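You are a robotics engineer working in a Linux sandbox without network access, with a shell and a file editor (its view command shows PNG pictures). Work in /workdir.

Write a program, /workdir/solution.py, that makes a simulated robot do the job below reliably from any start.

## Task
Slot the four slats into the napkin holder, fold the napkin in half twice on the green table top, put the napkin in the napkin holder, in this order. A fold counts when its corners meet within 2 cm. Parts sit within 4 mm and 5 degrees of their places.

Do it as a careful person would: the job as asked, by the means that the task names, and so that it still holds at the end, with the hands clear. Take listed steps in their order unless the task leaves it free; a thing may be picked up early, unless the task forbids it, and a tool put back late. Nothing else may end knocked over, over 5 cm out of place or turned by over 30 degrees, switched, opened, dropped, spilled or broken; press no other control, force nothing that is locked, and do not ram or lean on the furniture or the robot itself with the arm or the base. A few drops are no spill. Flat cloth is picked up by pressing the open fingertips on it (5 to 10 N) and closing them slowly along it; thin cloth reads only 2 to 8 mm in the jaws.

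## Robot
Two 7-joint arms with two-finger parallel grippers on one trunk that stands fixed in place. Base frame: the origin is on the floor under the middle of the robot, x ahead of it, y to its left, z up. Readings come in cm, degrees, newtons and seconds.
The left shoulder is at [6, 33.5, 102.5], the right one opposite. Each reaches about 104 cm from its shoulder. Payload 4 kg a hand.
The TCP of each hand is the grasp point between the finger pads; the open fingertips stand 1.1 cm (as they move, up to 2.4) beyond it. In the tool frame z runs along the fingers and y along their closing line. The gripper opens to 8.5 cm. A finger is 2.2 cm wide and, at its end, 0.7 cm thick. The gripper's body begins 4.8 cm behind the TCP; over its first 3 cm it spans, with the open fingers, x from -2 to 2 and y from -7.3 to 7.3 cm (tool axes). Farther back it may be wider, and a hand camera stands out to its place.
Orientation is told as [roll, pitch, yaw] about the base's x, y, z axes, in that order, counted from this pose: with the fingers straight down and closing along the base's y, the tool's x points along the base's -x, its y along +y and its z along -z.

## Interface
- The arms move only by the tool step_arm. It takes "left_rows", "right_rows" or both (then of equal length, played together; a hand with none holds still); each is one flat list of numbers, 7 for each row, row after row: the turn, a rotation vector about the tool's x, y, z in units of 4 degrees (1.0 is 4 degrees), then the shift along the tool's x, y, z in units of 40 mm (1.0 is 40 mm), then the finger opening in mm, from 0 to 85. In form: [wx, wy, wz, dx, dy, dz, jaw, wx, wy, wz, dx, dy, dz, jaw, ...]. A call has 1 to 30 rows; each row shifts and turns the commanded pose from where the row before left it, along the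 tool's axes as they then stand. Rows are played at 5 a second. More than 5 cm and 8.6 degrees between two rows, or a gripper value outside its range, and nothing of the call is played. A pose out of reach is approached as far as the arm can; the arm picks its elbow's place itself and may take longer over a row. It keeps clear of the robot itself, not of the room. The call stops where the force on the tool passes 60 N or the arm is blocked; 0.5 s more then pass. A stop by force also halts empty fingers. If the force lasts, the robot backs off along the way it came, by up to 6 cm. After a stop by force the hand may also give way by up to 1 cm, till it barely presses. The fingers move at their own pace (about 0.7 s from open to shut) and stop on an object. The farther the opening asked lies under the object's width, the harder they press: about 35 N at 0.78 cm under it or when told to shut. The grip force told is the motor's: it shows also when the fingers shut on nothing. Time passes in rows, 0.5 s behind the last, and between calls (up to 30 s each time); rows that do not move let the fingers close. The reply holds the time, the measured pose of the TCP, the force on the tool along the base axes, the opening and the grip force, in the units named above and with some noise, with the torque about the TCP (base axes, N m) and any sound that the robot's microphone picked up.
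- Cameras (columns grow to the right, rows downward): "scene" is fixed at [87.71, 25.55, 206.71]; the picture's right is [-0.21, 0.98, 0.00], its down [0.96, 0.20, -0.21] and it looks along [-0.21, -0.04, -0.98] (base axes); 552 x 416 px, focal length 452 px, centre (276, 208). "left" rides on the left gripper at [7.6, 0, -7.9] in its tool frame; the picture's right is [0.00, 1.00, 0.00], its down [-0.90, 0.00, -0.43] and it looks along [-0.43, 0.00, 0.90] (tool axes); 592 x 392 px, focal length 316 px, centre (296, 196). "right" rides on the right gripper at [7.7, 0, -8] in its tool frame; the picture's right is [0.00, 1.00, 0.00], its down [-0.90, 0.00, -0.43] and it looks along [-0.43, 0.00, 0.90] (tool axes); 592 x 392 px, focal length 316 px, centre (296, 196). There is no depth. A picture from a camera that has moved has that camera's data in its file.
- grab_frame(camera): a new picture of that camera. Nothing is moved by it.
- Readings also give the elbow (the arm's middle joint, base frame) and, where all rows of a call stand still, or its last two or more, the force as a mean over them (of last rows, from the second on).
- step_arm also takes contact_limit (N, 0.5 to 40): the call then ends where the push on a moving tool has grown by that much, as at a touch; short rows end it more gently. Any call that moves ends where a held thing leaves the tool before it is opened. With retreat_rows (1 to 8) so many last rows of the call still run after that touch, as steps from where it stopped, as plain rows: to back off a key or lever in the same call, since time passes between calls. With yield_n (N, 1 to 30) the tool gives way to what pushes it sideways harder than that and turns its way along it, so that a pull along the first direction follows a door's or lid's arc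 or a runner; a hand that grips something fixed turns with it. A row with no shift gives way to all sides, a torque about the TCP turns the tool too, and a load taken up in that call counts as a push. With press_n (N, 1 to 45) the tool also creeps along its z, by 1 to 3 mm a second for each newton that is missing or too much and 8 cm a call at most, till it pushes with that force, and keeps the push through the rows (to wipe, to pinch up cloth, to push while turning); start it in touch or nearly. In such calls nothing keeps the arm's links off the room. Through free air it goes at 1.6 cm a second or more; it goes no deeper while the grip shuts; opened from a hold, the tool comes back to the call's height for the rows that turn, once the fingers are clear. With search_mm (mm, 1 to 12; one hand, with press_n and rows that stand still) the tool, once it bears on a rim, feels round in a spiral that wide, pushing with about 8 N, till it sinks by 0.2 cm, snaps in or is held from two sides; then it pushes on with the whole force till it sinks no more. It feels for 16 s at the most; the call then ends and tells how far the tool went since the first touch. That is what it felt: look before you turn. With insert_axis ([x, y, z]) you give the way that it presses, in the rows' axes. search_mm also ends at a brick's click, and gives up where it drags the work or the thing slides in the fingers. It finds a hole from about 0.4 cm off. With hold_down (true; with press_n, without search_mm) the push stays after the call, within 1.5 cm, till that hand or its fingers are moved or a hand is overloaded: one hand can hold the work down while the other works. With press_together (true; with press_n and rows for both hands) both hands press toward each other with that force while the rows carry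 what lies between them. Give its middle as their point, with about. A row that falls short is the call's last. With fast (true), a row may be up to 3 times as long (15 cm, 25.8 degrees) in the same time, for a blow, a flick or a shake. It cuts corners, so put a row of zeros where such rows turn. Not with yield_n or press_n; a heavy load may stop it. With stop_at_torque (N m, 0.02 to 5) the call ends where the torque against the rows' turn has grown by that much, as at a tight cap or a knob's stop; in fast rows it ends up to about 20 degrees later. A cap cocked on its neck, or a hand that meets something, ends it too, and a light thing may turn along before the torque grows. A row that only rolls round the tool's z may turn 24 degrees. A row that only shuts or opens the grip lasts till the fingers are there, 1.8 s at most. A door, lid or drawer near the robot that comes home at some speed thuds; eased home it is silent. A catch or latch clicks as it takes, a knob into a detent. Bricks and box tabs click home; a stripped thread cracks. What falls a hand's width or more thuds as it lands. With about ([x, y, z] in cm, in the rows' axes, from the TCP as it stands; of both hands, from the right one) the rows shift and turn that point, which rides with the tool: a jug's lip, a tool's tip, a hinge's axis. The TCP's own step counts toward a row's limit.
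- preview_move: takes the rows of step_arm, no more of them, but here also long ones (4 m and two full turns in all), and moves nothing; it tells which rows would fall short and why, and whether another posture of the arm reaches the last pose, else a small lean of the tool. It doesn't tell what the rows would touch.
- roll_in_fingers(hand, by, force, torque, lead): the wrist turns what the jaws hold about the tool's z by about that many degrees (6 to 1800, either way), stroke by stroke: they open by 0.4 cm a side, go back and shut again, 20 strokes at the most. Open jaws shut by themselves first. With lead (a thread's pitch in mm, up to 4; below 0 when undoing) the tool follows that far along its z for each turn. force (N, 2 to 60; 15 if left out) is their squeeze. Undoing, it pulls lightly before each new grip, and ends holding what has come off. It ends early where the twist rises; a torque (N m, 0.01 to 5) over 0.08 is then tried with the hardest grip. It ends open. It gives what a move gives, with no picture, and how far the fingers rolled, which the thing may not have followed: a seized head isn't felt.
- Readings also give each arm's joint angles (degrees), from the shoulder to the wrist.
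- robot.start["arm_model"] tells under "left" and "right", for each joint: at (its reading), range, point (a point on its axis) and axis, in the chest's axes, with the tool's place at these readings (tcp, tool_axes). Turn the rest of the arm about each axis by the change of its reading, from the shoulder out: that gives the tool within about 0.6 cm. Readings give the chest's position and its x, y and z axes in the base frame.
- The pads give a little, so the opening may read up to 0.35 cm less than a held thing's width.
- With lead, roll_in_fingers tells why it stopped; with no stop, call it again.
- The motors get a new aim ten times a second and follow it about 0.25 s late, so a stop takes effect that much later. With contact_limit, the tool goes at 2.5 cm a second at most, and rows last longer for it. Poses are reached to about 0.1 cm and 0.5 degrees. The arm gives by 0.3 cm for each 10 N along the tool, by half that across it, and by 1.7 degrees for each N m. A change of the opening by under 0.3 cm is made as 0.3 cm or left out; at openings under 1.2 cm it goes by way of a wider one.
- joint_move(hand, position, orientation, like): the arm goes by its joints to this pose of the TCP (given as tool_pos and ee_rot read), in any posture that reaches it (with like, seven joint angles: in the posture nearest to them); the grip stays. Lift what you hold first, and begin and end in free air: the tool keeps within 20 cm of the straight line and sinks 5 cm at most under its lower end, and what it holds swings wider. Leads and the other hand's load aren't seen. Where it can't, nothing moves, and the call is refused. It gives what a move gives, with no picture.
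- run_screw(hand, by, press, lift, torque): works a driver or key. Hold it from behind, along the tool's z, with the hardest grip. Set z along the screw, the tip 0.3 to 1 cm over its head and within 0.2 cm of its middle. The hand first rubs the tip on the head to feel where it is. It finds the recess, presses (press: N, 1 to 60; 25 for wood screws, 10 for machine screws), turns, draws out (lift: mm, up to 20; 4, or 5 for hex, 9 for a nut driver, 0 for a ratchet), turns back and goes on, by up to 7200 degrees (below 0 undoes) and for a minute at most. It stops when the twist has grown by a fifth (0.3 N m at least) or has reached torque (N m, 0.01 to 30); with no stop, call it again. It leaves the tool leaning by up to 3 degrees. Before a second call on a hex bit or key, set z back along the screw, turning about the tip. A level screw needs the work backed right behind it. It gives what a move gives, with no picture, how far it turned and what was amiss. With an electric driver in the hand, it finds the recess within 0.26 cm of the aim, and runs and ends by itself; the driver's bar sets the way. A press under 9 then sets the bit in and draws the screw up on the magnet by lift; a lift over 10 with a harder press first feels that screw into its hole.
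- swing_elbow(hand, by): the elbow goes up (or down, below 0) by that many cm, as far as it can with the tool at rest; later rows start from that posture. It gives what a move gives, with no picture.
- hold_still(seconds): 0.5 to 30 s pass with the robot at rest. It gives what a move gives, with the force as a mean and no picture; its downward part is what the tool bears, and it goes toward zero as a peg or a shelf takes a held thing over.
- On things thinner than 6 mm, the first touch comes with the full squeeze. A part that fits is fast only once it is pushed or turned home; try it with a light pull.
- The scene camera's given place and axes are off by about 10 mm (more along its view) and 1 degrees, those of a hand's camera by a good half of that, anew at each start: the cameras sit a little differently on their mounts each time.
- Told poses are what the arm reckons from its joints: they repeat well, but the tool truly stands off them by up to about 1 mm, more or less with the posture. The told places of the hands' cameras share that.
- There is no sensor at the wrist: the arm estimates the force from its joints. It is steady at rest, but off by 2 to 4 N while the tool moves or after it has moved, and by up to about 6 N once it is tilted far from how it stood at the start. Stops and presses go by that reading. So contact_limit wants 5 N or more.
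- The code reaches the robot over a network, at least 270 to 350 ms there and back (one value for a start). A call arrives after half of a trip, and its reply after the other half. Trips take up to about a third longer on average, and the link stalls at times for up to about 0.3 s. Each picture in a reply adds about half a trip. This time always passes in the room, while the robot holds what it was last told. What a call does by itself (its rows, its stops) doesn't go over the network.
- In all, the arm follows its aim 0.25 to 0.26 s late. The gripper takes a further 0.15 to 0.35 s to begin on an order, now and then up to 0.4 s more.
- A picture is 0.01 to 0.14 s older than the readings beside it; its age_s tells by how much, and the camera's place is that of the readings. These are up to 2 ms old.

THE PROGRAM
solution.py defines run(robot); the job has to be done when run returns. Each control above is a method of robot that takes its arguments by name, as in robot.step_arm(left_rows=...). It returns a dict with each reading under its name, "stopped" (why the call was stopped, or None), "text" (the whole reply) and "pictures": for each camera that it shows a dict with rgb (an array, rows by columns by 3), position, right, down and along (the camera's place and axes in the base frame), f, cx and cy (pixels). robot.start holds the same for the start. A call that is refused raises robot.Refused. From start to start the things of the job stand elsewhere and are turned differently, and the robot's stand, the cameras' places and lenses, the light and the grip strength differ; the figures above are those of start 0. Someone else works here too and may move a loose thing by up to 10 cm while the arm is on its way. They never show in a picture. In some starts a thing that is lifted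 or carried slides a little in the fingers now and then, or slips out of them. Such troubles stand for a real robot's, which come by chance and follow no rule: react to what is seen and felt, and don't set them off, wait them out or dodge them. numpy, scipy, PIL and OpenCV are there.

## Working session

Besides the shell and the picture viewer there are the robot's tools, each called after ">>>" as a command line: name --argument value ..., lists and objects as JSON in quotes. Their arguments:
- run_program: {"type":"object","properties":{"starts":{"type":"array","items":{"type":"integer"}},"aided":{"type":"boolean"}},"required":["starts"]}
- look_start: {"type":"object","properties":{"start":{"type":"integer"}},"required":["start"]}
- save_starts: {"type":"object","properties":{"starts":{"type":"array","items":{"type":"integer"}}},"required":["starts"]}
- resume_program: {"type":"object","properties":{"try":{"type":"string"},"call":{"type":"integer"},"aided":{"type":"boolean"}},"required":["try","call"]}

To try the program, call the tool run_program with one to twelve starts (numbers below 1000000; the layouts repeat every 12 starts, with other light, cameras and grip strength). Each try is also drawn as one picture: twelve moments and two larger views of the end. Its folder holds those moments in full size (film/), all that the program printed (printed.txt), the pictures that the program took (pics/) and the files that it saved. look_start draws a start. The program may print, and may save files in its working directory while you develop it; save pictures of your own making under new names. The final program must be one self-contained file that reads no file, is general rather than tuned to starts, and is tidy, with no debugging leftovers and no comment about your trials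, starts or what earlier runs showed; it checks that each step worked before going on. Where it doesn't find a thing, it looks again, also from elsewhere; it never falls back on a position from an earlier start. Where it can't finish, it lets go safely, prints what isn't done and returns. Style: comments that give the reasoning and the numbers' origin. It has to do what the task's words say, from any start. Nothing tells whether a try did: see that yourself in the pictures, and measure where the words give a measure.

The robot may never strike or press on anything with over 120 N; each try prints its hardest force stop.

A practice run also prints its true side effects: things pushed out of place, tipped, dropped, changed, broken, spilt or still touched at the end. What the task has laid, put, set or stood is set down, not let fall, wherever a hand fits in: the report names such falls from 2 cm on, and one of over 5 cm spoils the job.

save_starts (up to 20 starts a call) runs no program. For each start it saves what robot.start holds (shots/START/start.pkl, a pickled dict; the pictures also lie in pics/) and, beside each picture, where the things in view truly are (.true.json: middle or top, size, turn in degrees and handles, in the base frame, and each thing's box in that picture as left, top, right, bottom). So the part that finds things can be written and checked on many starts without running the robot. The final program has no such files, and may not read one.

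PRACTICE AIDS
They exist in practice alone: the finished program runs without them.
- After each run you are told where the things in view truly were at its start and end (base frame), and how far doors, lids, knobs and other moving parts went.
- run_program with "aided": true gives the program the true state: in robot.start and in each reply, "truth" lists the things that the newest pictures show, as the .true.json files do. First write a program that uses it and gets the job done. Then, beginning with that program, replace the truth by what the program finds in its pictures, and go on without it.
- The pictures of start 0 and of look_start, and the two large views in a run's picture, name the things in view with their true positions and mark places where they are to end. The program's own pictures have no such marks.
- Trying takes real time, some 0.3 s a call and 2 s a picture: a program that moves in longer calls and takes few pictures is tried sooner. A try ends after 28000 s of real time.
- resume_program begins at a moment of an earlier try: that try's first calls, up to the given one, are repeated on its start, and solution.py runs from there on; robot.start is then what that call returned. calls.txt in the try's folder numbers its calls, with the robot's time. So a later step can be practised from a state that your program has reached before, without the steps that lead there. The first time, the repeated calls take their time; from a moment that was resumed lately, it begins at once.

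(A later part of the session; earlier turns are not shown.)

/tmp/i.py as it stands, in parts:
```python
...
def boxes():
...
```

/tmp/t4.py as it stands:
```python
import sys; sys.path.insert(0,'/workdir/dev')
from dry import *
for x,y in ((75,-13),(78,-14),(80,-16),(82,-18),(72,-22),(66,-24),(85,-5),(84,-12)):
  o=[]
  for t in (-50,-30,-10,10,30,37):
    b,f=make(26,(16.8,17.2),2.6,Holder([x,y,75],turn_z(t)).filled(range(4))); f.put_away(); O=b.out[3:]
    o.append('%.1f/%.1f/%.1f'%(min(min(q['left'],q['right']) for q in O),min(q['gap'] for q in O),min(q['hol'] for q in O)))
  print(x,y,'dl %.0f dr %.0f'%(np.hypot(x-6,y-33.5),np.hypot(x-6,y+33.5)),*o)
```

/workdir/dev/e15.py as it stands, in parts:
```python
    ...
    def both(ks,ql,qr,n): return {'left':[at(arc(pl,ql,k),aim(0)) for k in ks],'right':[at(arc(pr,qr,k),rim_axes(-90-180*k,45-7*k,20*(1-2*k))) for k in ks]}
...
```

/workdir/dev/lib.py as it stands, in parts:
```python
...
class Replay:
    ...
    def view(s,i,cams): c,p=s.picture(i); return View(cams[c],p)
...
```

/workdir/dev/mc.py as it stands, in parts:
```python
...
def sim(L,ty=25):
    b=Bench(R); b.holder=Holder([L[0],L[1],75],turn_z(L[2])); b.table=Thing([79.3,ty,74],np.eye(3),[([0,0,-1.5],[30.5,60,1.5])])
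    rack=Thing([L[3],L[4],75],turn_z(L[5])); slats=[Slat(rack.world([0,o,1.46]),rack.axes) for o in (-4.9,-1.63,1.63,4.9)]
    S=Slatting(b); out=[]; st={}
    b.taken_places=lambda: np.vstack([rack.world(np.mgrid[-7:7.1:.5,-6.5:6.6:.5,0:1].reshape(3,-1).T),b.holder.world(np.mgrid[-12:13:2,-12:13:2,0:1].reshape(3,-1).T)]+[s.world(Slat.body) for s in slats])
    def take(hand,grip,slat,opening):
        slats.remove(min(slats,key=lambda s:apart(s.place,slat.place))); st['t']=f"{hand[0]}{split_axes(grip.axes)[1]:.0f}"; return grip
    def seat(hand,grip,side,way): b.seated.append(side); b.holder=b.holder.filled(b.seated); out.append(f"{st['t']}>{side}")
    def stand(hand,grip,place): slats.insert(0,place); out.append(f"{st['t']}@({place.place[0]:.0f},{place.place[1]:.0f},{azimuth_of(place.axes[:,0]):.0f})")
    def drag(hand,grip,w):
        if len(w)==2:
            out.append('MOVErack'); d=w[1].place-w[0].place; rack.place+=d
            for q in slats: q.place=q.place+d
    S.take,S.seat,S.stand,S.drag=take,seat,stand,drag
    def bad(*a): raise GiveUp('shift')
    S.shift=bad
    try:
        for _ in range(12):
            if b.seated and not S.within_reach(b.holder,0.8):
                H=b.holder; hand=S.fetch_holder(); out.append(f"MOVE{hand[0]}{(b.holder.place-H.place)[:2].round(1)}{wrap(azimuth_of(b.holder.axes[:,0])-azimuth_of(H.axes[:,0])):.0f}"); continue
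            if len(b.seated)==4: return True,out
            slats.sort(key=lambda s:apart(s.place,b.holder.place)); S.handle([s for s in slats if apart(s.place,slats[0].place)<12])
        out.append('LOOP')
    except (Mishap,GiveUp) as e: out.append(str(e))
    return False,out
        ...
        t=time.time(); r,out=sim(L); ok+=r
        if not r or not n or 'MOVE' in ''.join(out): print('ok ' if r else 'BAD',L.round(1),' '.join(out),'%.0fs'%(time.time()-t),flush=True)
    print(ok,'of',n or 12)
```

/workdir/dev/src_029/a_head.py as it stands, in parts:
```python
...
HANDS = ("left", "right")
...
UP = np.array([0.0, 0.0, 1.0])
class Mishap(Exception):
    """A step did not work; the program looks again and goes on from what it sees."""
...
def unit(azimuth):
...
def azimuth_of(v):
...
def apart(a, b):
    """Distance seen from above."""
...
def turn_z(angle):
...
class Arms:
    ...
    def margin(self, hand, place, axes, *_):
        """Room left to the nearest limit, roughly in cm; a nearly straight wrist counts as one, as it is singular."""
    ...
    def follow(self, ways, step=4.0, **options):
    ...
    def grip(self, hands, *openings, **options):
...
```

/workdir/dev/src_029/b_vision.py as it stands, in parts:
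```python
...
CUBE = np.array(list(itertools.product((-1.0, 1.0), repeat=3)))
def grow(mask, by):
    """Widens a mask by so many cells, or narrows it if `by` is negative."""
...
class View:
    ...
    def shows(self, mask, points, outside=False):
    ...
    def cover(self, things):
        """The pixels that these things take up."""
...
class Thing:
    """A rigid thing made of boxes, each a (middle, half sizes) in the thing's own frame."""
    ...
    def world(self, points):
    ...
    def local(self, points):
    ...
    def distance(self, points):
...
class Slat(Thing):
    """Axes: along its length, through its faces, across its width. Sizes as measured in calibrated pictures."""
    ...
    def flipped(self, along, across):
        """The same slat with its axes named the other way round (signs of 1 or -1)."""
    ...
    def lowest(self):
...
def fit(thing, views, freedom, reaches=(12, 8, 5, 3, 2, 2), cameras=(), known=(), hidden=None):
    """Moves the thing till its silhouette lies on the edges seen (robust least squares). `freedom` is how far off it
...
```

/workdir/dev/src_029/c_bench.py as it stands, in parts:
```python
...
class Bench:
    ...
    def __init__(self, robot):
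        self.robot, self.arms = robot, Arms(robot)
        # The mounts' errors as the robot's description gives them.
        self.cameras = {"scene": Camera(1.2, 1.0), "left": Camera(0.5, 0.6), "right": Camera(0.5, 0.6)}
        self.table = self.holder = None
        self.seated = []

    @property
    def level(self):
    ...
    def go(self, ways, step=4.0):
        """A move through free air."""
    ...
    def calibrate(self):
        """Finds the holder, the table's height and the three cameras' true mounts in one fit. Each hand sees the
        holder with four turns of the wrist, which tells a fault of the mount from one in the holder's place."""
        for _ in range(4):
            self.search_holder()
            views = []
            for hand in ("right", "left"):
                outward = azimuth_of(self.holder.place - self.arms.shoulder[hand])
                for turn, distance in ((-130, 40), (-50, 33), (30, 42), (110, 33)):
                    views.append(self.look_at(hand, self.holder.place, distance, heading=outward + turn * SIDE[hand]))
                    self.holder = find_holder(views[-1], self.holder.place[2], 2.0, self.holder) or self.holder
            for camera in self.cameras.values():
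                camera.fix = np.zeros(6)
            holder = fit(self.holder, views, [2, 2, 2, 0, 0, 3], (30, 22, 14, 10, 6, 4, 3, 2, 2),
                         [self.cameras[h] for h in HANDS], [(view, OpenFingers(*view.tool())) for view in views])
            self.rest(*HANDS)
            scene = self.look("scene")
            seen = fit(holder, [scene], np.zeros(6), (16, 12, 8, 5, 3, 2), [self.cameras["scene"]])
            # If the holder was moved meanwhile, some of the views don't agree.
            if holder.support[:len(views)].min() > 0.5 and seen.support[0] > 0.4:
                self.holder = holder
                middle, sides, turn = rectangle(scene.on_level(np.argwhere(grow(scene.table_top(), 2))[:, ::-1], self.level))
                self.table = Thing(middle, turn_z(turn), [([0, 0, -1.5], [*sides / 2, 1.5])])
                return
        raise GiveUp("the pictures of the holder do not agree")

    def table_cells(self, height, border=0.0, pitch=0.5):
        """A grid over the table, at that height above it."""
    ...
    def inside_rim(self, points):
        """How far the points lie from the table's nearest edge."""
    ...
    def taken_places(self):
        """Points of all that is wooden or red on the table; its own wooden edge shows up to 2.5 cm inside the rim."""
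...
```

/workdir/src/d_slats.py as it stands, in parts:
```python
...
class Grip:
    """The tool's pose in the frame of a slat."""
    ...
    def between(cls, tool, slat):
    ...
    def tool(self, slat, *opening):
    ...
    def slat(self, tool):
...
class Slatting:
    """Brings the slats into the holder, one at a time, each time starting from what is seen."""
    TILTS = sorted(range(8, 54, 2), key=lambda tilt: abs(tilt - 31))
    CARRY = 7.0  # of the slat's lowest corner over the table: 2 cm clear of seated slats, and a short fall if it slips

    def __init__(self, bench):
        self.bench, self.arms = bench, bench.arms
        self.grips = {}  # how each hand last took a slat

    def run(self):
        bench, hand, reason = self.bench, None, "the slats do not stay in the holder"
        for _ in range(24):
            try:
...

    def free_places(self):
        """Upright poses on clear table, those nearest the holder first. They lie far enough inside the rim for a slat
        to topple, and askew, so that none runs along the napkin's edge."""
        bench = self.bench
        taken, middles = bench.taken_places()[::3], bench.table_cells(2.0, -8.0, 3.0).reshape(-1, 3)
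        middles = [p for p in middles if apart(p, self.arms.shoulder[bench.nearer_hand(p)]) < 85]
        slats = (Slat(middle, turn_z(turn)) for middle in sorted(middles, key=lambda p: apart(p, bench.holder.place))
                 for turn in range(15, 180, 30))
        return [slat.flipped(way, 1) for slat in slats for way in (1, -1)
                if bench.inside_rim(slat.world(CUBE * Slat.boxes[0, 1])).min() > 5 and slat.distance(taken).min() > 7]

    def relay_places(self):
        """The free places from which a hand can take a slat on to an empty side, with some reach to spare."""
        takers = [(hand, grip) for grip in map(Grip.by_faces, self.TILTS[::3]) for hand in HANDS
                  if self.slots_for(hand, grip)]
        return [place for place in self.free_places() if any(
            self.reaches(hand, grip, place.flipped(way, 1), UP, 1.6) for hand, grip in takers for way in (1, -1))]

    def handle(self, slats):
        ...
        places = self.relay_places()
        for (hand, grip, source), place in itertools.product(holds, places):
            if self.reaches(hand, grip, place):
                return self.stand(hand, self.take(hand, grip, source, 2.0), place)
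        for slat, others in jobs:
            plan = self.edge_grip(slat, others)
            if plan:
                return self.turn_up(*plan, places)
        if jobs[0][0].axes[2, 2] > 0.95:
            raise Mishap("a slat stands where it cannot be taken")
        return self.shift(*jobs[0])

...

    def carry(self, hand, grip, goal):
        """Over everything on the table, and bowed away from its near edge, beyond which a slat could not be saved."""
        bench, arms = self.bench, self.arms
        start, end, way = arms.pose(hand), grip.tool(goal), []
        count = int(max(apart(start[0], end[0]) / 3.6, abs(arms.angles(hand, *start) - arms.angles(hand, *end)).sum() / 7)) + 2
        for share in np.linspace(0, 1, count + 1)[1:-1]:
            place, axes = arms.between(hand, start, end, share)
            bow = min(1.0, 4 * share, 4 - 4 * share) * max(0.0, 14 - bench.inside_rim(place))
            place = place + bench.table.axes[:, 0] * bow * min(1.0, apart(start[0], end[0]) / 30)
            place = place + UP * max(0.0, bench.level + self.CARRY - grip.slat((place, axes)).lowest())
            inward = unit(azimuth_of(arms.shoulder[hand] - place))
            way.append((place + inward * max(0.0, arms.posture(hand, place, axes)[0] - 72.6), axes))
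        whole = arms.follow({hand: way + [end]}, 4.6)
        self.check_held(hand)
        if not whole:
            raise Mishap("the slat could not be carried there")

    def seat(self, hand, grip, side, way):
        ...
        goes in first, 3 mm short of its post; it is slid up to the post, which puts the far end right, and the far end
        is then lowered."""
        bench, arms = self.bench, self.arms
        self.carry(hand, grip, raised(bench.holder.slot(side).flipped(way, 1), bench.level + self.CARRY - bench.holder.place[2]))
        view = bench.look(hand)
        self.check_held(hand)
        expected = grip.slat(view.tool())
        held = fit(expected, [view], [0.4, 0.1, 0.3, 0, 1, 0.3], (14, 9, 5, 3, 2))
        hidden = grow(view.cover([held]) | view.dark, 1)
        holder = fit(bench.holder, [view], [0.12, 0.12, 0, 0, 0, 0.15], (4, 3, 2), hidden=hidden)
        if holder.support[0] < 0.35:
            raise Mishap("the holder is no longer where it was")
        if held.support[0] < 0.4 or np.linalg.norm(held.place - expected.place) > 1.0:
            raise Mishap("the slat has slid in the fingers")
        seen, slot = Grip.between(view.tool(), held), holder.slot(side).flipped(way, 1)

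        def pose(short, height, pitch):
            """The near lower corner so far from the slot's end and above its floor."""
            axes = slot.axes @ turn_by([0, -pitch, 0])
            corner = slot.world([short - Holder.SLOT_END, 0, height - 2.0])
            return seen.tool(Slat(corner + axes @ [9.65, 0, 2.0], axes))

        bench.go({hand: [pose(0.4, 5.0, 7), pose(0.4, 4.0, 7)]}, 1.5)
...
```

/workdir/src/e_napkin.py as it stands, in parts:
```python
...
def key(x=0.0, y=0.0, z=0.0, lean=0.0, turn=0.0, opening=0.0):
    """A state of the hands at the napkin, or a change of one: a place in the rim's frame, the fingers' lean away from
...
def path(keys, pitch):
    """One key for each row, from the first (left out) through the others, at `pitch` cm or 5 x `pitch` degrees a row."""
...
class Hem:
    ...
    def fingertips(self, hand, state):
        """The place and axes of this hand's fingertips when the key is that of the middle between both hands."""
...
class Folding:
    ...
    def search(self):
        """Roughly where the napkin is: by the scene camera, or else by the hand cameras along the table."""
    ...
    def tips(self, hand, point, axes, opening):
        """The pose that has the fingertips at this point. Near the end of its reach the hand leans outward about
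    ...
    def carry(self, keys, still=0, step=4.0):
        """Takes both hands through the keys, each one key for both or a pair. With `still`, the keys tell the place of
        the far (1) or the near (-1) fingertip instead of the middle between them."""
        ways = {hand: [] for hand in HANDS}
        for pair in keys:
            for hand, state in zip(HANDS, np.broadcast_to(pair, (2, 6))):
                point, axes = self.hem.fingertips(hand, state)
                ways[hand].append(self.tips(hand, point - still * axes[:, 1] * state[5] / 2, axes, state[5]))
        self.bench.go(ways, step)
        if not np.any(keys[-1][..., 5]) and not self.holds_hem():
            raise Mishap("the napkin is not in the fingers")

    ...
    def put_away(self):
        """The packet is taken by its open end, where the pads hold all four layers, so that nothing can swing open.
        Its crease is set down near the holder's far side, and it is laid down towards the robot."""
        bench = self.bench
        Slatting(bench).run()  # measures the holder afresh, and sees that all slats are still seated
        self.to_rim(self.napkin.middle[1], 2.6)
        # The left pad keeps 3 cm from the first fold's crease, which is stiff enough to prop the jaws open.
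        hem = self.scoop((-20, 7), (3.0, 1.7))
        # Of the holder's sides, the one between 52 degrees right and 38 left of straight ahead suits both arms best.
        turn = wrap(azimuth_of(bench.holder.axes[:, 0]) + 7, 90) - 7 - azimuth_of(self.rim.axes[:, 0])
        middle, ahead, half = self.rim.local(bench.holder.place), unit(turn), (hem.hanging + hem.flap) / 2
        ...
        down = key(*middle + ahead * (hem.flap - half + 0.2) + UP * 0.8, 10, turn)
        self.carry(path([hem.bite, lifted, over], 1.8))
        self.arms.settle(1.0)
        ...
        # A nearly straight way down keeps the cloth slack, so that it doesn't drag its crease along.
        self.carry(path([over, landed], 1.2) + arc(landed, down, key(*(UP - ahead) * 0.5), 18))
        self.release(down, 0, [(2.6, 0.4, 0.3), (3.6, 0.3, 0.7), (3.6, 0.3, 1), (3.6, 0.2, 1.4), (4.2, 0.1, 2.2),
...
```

View /workdir/z.png

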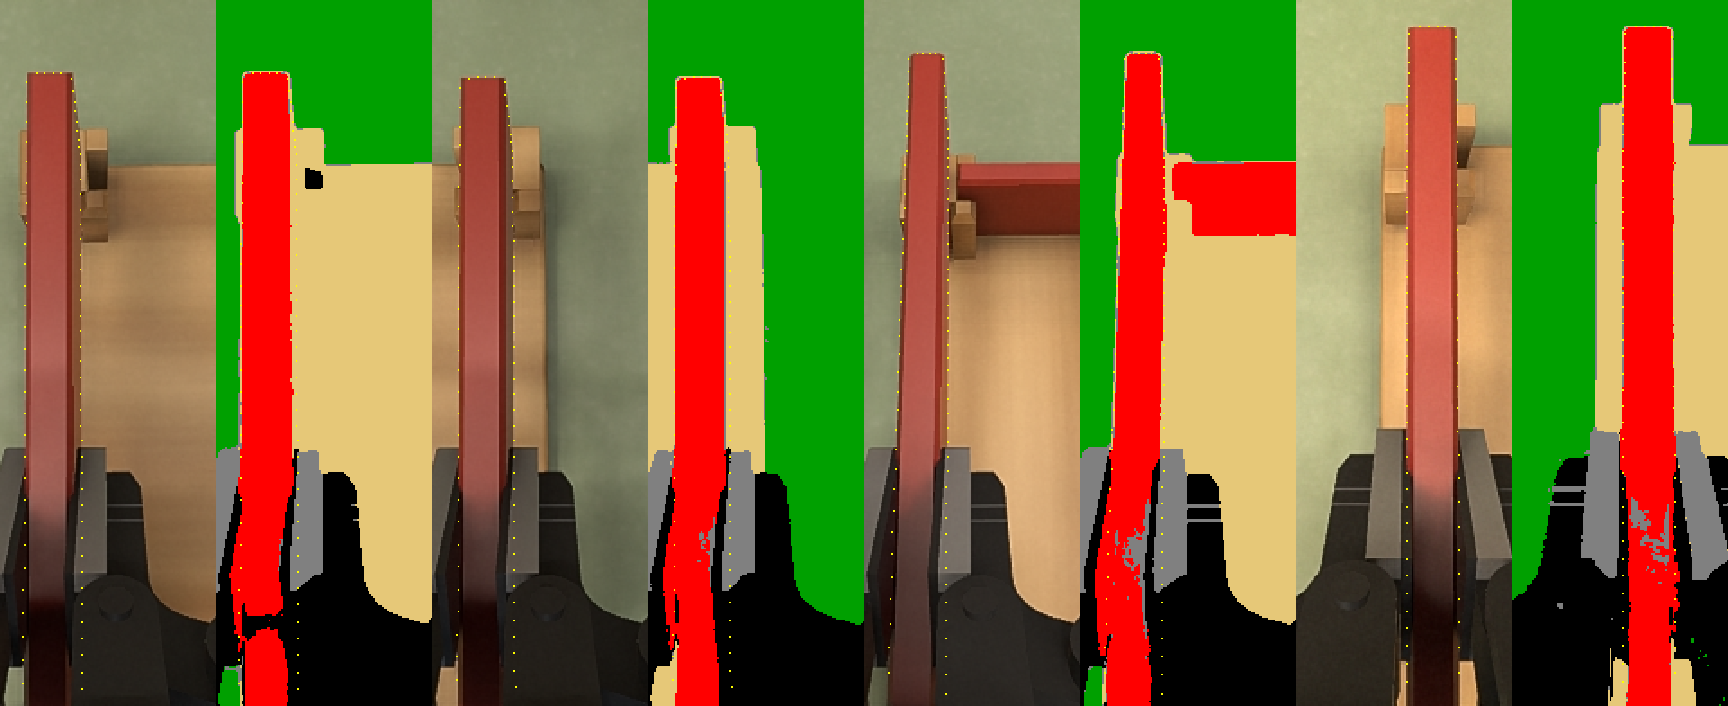

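```bash
cd /workdir; grep -h -A3 "> close_on" runs/029_*/log.txt | grep "fit S" | sed -E 's/.* s\[([0-9.]+)\].*/\1/' | sort -n | head -8 | tr '\n' ' '; python - <<'E'
p='src/d_slats.py'; s=open(p).read()
def rep(a,b):
    global s
    assert s.count(a)==1,(s.count(a),a); s=s.replace(a,b)
rep('''    CARRY = 7.0  # of the slat's lowest corner over the table: 2 cm clear of seated slats, and a short fall if it slips
''','''    # The height of a carried slat over the table. If it slides till it hangs by the pads' corners, one end sinks by
    # 4.5 cm; it then still clears the seated slats.
    CARRY = 10.0
''')
rep('''        for share in np.linspace(0, 1, count + 1)[1:-1]:''','''        for share in np.linspace(0, 1, count + 1)[1:]:''')
rep('''            place = place + UP * max(0.0, bench.level + self.CARRY - grip.slat((place, axes)).lowest())
''','''            place = place + UP * max(0.0, bench.level + self.CARRY - grip.slat((place, axes)).lowest()) * (share < 1)
''')
rep('''arms.follow({hand: way + [end]}, 4.6)''','''arms.follow({hand: way}, 4.6)''')
a=s.index("        hidden = grow(view.cover([held])"); b=s.index("        seen, slot = Grip")
s=s[:a]+'''        # A slat that sinks or turns in the fingers stays on the line of sight. Only its thickness in the picture tells
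        # of that, to about 0.8 cm.
        slid = fit(held, [view], [2, 0.1, 2, 0, 15, 0.5], (5, 4, 3, 3, 2))
        if held.support[0] < 0.25 or apart(held.place, expected.place) > 1 or slid.lowest() < expected.lowest() - 1.3:
            self.grips[hand] = Grip.between(view.tool(), slid)
            raise Mishap("the slat has slid in the fingers")
        hidden = grow(view.cover([held]) | view.dark, 1)
        holder = fit(bench.holder, [view], [0.12, 0.12, 0, 0, 0, 0.15], (4, 3, 2), hidden=hidden)
        if holder.support[0] < 0.35:
            raise Mishap("the holder is no longer where it was")
'''+s[b:]
a=s.index("    def free_places"); b=s.index("    def relay_places")
s=s[:a]+'''    def free_places(self):
        """Upright poses that leave room for the hand, far enough inside the rim for a slat to topple. Bare table comes
        first, as a slat may wrinkle the napkin, and then nearness to the holder. None runs along the napkin's edge."""
        bench = self.bench
        taken, middles = bench.taken_places()[::3], bench.table_cells(2.0, -6.0, 2.5).reshape(-1, 3)
        slats = [Slat(middle, turn_z(turn)) for middle in middles for turn in range(10, 180, 20)
                 if max(apart(middle, shoulder) for shoulder in self.arms.shoulder.values()) < 95]
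        slats = [slat for slat in slats if bench.inside_rim(slat.world(CUBE * Slat.boxes[0, 1])).min() > 5
                 and slat.distance(taken).min() > 5.5]
        slats.sort(key=lambda slat: ((slat.distance(bench.cloth) < 1).any(), apart(slat.place, bench.holder.place)))
        return [slat.flipped(way, 1) for slat in slats for way in (1, -1)]

'''+s[b:]
rep('''        if jobs[0][0].axes[2, 2] > 0.95:
            raise Mishap("a slat stands where it cannot be taken")''','''        if slats[0].axes[2, 2] > 0.95 and 0.25 < slats[0].lowest() - bench.level < 0.8:  # the rack's floor is 0.5 cm high
            raise Mishap("a slat in the rack cannot be taken")''')
open(p,'w').write(s)

p='src/c_bench.py'; s=open(p).read()
rep('''        self.seated = []

''','''        self.seated = []  # the holder's sides that have their slat
        self.cloth = None  # points of the table that the napkin covered at the start

''')
rep('''[([0, 0, -1.5], [*sides / 2, 1.5])])
''','''[([0, 0, -1.5], [*sides / 2, 1.5])])
                cells = self.table_cells(0.0, pitch=1.0)
                self.cloth = cells[scene.shows(grow(grow(scene.blue, 6), -4), cells)]
''')
open(p,'w').write(s)

p='src/e_napkin.py'; s=open(p).read()
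a=s.index("    def carry(self"); b=s.index("        if not np.any(keys[-1]")
s=s[:a]+'''    def pose(self, hand, state, still=0):
        """With `still`, the key tells the place of the far (1) or near (-1) fingertip instead of the middle of both."""
        point, axes = self.hem.fingertips(hand, state)
        return self.tips(hand, point - still * axes[:, 1] * state[5] / 2, axes, state[5])

    def carry(self, keys, still=0, step=4.0):
        """Takes both hands through the keys, each one key for both or a pair."""
        self.bench.go({hand: [self.pose(hand, np.broadcast_to(pair, (2, 6))[i], still) for pair in keys]
                       for i, hand in enumerate(HANDS)}, step)
'''+s[b:]
a=s.index("        # Of the holder's sides, the one between"); b=s.index("        self.carry(path([hem.bite, lifted, over]")
s=s[:a]+'''        middle, half = self.rim.local(bench.holder.place), (hem.hanging + hem.flap) / 2

        def way_down(turn):
            """The packet passes 2.5 cm over the slats, and at 10 degrees of lean the hands fit between them."""
            return [key(*middle + unit(turn) * (x + 0.2) + UP * z, 10, turn) for x, z in (
                (half, hem.hanging + 6.5), (half, hem.hanging + 0.5), (hem.flap - half, 0.8))]

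        def ease(turn):
            """How well the arms reach that way, and how upright the fingers stay."""
            poses = [(hand, *self.pose(hand, state)) for hand in HANDS for state in way_down(turn)]
            return min(min(self.arms.margin(*pose), 0.5) - pose[2][2, 2] for pose in poses)

        # The far side is one of the two that lie ahead.
        side = (azimuth_of(bench.holder.axes[:, 0]) - azimuth_of(self.rim.axes[:, 0])) % 90
        turn = max((turn for turn in (side, side - 90) if abs(turn) < 58), key=ease)
        lifted, (over, landed, down) = key(6, hem.y, hem.hanging + 7.5, hem.LEAN), way_down(turn)
'''+s[b:]
rep("key(*(UP - ahead) * 0.5)","key(*(UP - unit(turn)) * 0.5)")
open(p,'w').write(s)

p='dev/mc.py'; s=open(p).read()
rep("    S=Slatting(b); out=[]","    G=np.random.default_rng(int(L[0]*100)); b.cloth=Thing([G.uniform(67,76),G.uniform(23,29),74],turn_z(G.uniform(-4,4))).world(np.mgrid[-16.5:17,-16.5:17,0:1].reshape(3,-1).T)\n    S=Slatting(b); out=[]")
rep("""{azimuth_of(place.axes[:,0]):.0f})")""","""{azimuth_of(place.axes[:,0]):.0f})"+'CLOTH'*bool((place.distance(b.cloth)<1).any()))""")
rep("or 'MOVE' in ''.join(out)","or re.search('MOVE|@',''.join(out))")
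open(p,'w').write(s)
E
python dev/mc.py 0 0 | grep -E "BAD|of|@"; python dev/mc.py 60 1 > /tmp/a1; grep -c @ /tmp/a1; grep -E "BAD|CLOTH| of " /tmp/a1; sed -i 's/for t in (-50,-30,-10,10,30,37)/for t in (-57,-50,-44,-38,-33,-10,20)/' /tmp/t4.py; python /tmp/t4.py
```

```text
0.58 0.59 0.59 0.59 0.61 0.61 0.61 0.62 ok  [  67.8   -7.4   -1.    68.    55.4 -122. ] l30>1 l30>2 l30>3 l30@(77,11,-10)CLOTH r38>0 2s
ok  [  73.1   -8.2  -27.    64.    55.  -100. ] l30>2 l30>3 l28>1 l30@(82,11,-10)CLOTH r42>0 2s
ok  [  71.3  -13.    34.    63.3   52.6 -100. ] l30>0 l30>1 l28>2 l30@(65,6,30)CLOTH r26>3 2s
ok  [ 70.8  -8.5  28.   63.8  54.5 -70. ] l30>0 l30>1 l30>2 l30@(67,11,30)CLOTH r24>3 2s
ok  [ 74.6 -11.8 -15.   68.5  53.9 -97. ] l30>1 l30>2 l32>3 l30@(55,-6,-90) r46>0 2s
ok  [ 72.5 -11.8  18.   62.7  58.6 -74. ] l30>1 l30>2 l42>0 l30@(65,6,10)CLOTH r22>3 3s
ok  [  71.2   -7.2  -18.    65.1   59.2 -117. ] l30>2 l30>3 l24>1 l30@(55,11,90) r30>0 2s
ok  [ 69.6  -6.3  -5.   64.1  58.  -88. ] l30>2 l30>3 l26>1 l30@(55,21,90) r42>0 2s
12 of 12
49
ok  [ 73.8 -10.3   4.5  61.2  58.  -95. ] l30>1 MOVEl[0. 0.]12 l30>2 l46>0 l30@(70,8,10)CLOTH r22>3 2s
ok  [  67.3   -6.9  -17.7   65.1   53.1 -103.8] l30>2 l30>3 l22>1 l30@(77,11,-10)CLOTH r34>0 2s
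ok  [ 70.7 -11.7  30.6  65.6  56.1 -81.1] l30>0 l30>1 l28>2 l30@(65,6,30)CLOTH r26>3 2s
ok  [ 65.5 -13.3  32.   68.8  59.  -99.3] l30>0 l30>1 l24>2 l30@(65,8,30)CLOTH r24>3 2s
ok  [ 65.8  -8.2  27.5  69.7  53.2 -98.7] l30>0 l30>1 l24>2 l30@(65,14,30)CLOTH r20>3 2s
ok  [ 74.6 -10.2   8.1  61.2  57.4 -70.3] l30>1 MOVEl[-0.9 -0.3]8 l30>2 l48>0 l30@(70,8,10)CLOTH r22>3 3s
ok  [  70.6   -6.4   20.4   64.3   55.6 -106.1] l30>1 l30>2 l32>0 l30@(67,14,10)CLOTH r22>3 2s
ok  [  72.    -9.5  -38.1   65.4   53.7 -121.4] l30>1 l30>2 l26>3 l30@(62,8,50)CLOTH r26>0 2s
ok  [ 65.4 -10.5 -24.1  68.6  55.1 -66.6] l30>2 l30>3 l22>1 l30@(80,4,-30)CLOTH r44>0 2s
ok  [  72.7  -10.   -26.2   69.1   52.1 -110.3] l30>2 l30>3 l28>1 l30@(82,8,-10)CLOTH r40>0 2s
ok  [ 67.7  -7.2 -42.6  65.   55.  -99. ] l30>1 l30>2 l22>3 l30@(85,8,-10)CLOTH r44>0 2s
ok  [  66.7  -13.1   21.7   66.9   56.9 -127.8] l28>0 l30>1 l30>2 l30@(67,8,10)CLOTH r20>3 2s
ok  [ 71.7  -7.8 -30.3  61.2  52.5 -67.3] l30>2 l28>3 l26>1 l30@(82,11,-10)CLOTH r42>0 2s
ok  [ 75.6  -9.9  30.4  61.5  55.1 -93.6] l30>1 l30>2 l38>0 l30@(65,6,30)CLOTH r26>3 2s
ok  [ 66.5  -8.8  27.5  63.4  54.3 -76.4] l30>0 l30>1 l26>2 l30@(65,11,30)CLOTH r20>3 3s
ok  [ 72.7 -12.9  27.6  68.5  53.4 -89.2] l30>1 l30>2 l36>0 l30@(67,6,30)CLOTH r26>3 2s
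60 of 60
75 -13 dl 83 dr 72 0.8/2.5/0.5 -0.5/2.5/0.5 0.7/1.8/-0.1 0.8/2.4/0.0 0.8/2.7/0.1 0.8/2.5/0.5 0.8/2.5/0.5
78 -14 dl 86 dr 75 0.8/2.5/0.5 0.0/2.5/0.5 -1.7/2.2/0.5 -2.0/1.9/0.5 0.1/2.7/-0.2 0.8/2.5/0.5 0.8/2.5/0.5
80 -16 dl 89 dr 76 0.8/2.5/0.5 0.1/2.5/0.5 -1.7/2.4/0.5 -2.0/2.1/0.4 -1.9/1.9/0.4 0.8/2.7/0.2 0.8/2.5/0.5
82 -18 dl 92 dr 78 0.8/2.7/0.4 -0.2/2.6/0.4 -2.0/2.5/0.3 -2.0/2.0/0.3 -1.7/1.4/0.1 0.7/2.7/-0.2 0.8/2.7/0.4
72 -22 dl 86 dr 67 0.1/2.5/0.5 -1.9/2.5/0.5 -2.0/2.5/0.5 0.5/2.7/-0.1 0.8/2.7/0.0 0.8/2.5/0.5 0.8/2.5/0.5
66 -24 dl 83 dr 61 0.1/1.6/-0.2 0.8/2.1/-0.1 0.8/2.7/0.1 0.8/2.7/0.4 0.8/2.5/0.5 0.8/2.5/0.5 0.8/2.5/0.5
85 -5 dl 88 dr 84 0.8/2.7/-0.0 0.8/1.9/-0.2 0.5/1.2/-0.3 -1.1/0.9/-0.4 -1.9/0.8/-0.4 0.8/2.7/0.1 0.8/2.5/0.4
84 -12 dl 90 dr 81 0.8/2.6/0.3 0.8/2.6/0.2 -0.7/1.9/0.0 -2.0/1.4/-0.2 -1.9/1.0/-0.3 0.8/2.7/-0.1 0.8/2.6/0.5
```

```bash
cd /workdir; wc -l src/*.py; cat src/a_head.py; cat dev/build.sh; cat dev/var.py
```

```text
  202 src/a_head.py
  411 src/b_vision.py
  165 src/c_bench.py
  411 src/d_slats.py
  395 src/e_napkin.py
   19 src/y_run.py
 1603 total
"""Slot four slats into the napkin holder, fold the napkin twice, lay it in the holder."""
import itertools
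import math
import re

import cv2
import numpy as np
from scipy.spatial.transform import Rotation

HANDS = ("left", "right")
OTHER = {"left": "right", "right": "left"}
SIDE = {"left": 1, "right": -1}
UP = np.array([0.0, 0.0, 1.0])


class Mishap(Exception):
    """A step did not work; the program looks again and goes on from what it sees."""


class GiveUp(Exception):
    """The job cannot be finished."""


# ---------------------------------------------------------------- geometry

def unit(azimuth):
    a = math.radians(azimuth)
    return np.array([math.cos(a), math.sin(a), 0.0])


def azimuth_of(v):
    return math.degrees(math.atan2(v[1], v[0]))


def wrap(angle, period=360.0):
    return (angle + period / 2) % period - period / 2


def apart(a, b):
    """Distance seen from above."""
    return np.linalg.norm((np.asarray(a) - b)[..., :2], axis=-1)


def turn_by(rotvec):
    return cv2.Rodrigues(np.radians(np.array(rotvec, float)))[0]


def turn_z(angle):
    return turn_by([0.0, 0.0, angle])


def join_axes(heading, lean_x=0.0, lean_y=0.0):
    """Tool axes with x towards the heading and the fingers leaning from straight down towards (lean_x, lean_y)."""
    return turn_by([lean_y, -lean_x, 0.0]) @ turn_z(heading) @ np.diag([1.0, -1.0, -1.0])


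def split_axes(axes):
    """The inverse of join_axes."""
    d = axes[:, 2]
    lean = d[:2] / max(np.hypot(*d[:2]), 1e-9) * math.degrees(math.acos(np.clip(-d[2], -1, 1)))
    return np.r_[azimuth_of((turn_by([lean[1], -lean[0], 0]).T @ axes)[:, 0]), lean]


def tip_reach(opening):
    """How far the fingertips stand beyond the TCP: they swing on 5.75 cm links, from 1.1 (open) to 2.4 (shut)."""
    return math.sqrt(5.75 ** 2 - (opening / 2 - 0.55) ** 2) - 3.3


def gripper_points(opening):
    """Points on the outside of fingers, body and camera, in the tool's frame, for judging clearance."""
    y, tip = opening / 2, tip_reach(opening)
    profile = [(1.1, y, tip), (1.1, y + 0.75, tip), (1.1, y + 0.75, tip - 1.2), (1.1, y + 1.35, tip - 1.9),
               (1.35, y + 1.35, tip - 3.3), (1.35, y + 3.1, tip - 4.7), (2.0, 7.0, -6.0), (3.8, 4.0, -7.8)]
    rim = np.vstack([np.linspace(a, b, 4) for a, b in zip(profile, profile[1:])])
    camera = np.mgrid[6:9.1:1.5, -4.5:4.6:1.5, -6.5:-6].reshape(3, -1).T
    return np.vstack([rim * [x, side, 1] for x in (-1, 0, 1) for side in (-1, 1)] + [camera])


# ---------------------------------------------------------------- arms

class Arms:
    """Turns tool poses (place, axes[, opening in cm]) into rows, and tells which poses are in reach."""
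    UPPER_ARM, FOREARM, HAND = 42.08, 31.43, 30.95  # lengths between the joints of the arm model

    def __init__(self, robot):
        self.robot = robot
        self.reading = robot.start
        chest = np.array(robot.start["chest position"], float)
        self.shoulder = {h: chest + [6.0, SIDE[h] * 33.5, 0.0] for h in HANDS}
        self.jaw = {h: float(np.clip(robot.start[h + "_width"], 0, 8.5)) for h in HANDS}

    def call(self, control, **arguments):
        try:
            self.reading = getattr(self.robot, control)(**arguments)
        except self.robot.Refused as reason:
            raise Mishap(f"the robot refused a move: {reason}") from None

    def pose(self, hand):
        turn = Rotation.from_euler("xyz", self.reading[hand + "_ee_rot"], degrees=True).as_matrix()
        return np.array(self.reading[hand + "_tool_pos"], float), turn @ np.diag([-1.0, 1.0, -1.0])

    def width(self, hand):
        return self.reading[hand + "_width"]

    def holds(self, hand):
        """Whether the shut fingers have something rigid between them."""
        return self.jaw[hand] == 0 and self.width(hand) > 0.45

    def posture(self, hand, place, axes):
        """Shoulder-to-wrist distance, the three wrist angles and the arm's azimuth, with the elbow up."""
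        d = axes[:, 2]
        span = place - self.HAND * d - self.shoulder[hand]
        stretch = np.linalg.norm(span)
        cosine = (stretch ** 2 + self.FOREARM ** 2 - self.UPPER_ARM ** 2) / (2 * stretch * self.FOREARM)
        slope = math.asin(span[2] / stretch) - math.acos(max(-1.0, min(1.0, cosine)))
        azimuth = azimuth_of(span)
        forearm = unit(azimuth) * math.cos(slope) + UP * math.sin(slope)
        under = unit(azimuth) * math.sin(slope) - UP * math.cos(slope)
        bend = math.degrees(math.acos(max(-1.0, min(1.0, forearm @ d))))
        twist = math.degrees(math.atan2(unit(azimuth + 90) @ d, under @ d))
        roll = math.degrees(math.atan2(forearm @ axes[:, 1], forearm @ axes[:, 0]))
        return stretch, bend, twist, roll, azimuth

    def margin(self, hand, place, axes, *_):
        """Room left to the nearest limit, roughly in cm; a nearly straight wrist counts as one, as it is singular."""
        stretch, bend, twist, roll, _ = self.posture(hand, place, axes)
        return min(73.4 - stretch, stretch - 26, (116 - bend) / 3, (bend - 18) / 3, (135 - abs(twist)) / 8,
                   (170 - abs(roll)) / 5)

    def angles(self, hand, place, axes):
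        """Heading and lean, the heading unwound so that the last joint stays within its range on the way."""
        angles = split_axes(axes)
        *_, roll, azimuth = self.posture(hand, place, axes)
        angles[0] = azimuth + roll + wrap(angles[0] - azimuth - roll)
        return angles

    def between(self, hand, start, goal, share):
        a, b = self.angles(hand, *start[:2]), self.angles(hand, *goal[:2])
        return start[0] + (goal[0] - start[0]) * share, join_axes(*(a + (b - a) * share))

    def rows(self, ways, step):
        """Rows of at most `step` cm and 8 degrees that take the hands through their poses together."""
        state = {h: (*self.pose(h), self.jaw[h]) for h in ways}
        rows = {h: [] for h in ways}
        for k in range(max(map(len, ways.values()))):
            goals = {h: (*way[min(k, len(way) - 1)], state[h][2])[:3] for h, way in ways.items()}
            count = 1
            for h, goal in goals.items():
                change = self.angles(h, *goal[:2]) - self.angles(h, *state[h][:2])
                count = max(count, math.ceil(np.linalg.norm(goal[0] - state[h][0]) / step - 0.02),
                            math.ceil((abs(change[0]) + np.hypot(*change[1:])) / 8 - 0.02))
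            for h, goal in goals.items():
                poses = [self.between(h, state[h], goal, i / count) for i in range(count + 1)]
                for (place, axes), (next_place, next_axes) in zip(poses, poses[1:]):
                    turn = Rotation.from_matrix(axes.T @ next_axes).as_rotvec(degrees=True)
                    rows[h].append([*turn / 4, *(next_place - place) @ axes / 4, goal[2] * 10])
            state = goals
        return rows

    def play(self, rows, **options):
        """Returns whether all rows were played to their end."""
        first = 0
        while first < len(next(iter(rows.values()))):
            part = {h: r[first:first + 30] for h, r in rows.items()}
            flat = {h + "_rows": [float(x) for row in r for x in row] for h, r in part.items()}
            self.call("step_arm", **flat, **options)
            self.jaw.update({h: r[-1][6] / 10 for h, r in part.items()})
            lost = re.search(r"row (\d+).*left the tool", self.reading["text"])
            if lost and all(r[int(lost[1]) - 1][6] > 0 for r in part.values()):
                first += int(lost[1])  # open fingers that only rested on the cloth have lost nothing
                continue
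            if lost:
                self.settle(1.0)  # the fingers are still closing on nothing
            if self.reading["stopped"] or "out of reach" in self.reading["text"]:
                return False
            first += 30
        return True

    def follow(self, ways, step=4.0, **options):
        if min(self.margin(h, *pose) for h, way in ways.items() for pose in way) < -2:
            raise Mishap("a pose lies out of reach")
        return self.play(self.rows(ways, step), **options)

    def move(self, hand, *way, step=4.0, **options):
        return self.follow({hand: way}, step, **options)

    def grip(self, hands, *openings, **options):
        return self.play({h: [[0.0] * 6 + [w * 10] for w in openings] for h in hands}, **options)

    def settle(self, seconds=0.5):
        self.call("hold_still", seconds=seconds)

    def reset_posture(self, hand):
        """Rows let the elbow drift, and can even take the wrist through its straight position. In free air, this puts
        the arm back into the posture that `margin` reckons with."""
        _, bend, _, roll, azimuth = self.posture(hand, *self.pose(hand))
        joints = self.reading[hand + "_joint angles"]
        if joints[5] < 0:
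            self.call("joint_move", hand=hand, position=self.reading[hand + "_tool_pos"],
                      orientation=self.reading[hand + "_ee_rot"], like=[-azimuth, 25.0, 0.0, 90.0, 0.0, bend, -roll])
        elif abs(joints[4]) > 20:
            self.call("swing_elbow", hand=hand, by=15)
#!/bin/bash
# build.sh [dev extra files...] : no args = final
cd /workdir; cat src/[a-y]_*.py > solution.py
for f in "$@"; do cat dev/$f.py >> solution.py; done
python -c "
import sys; sys.path.insert(0,'dev'); import mock; mock.names('solution.py'); compile(open('solution.py').read(),'s','exec')"; wc -l solution.py
SLATS = True
PEEK = True
VARIANT = {}
```

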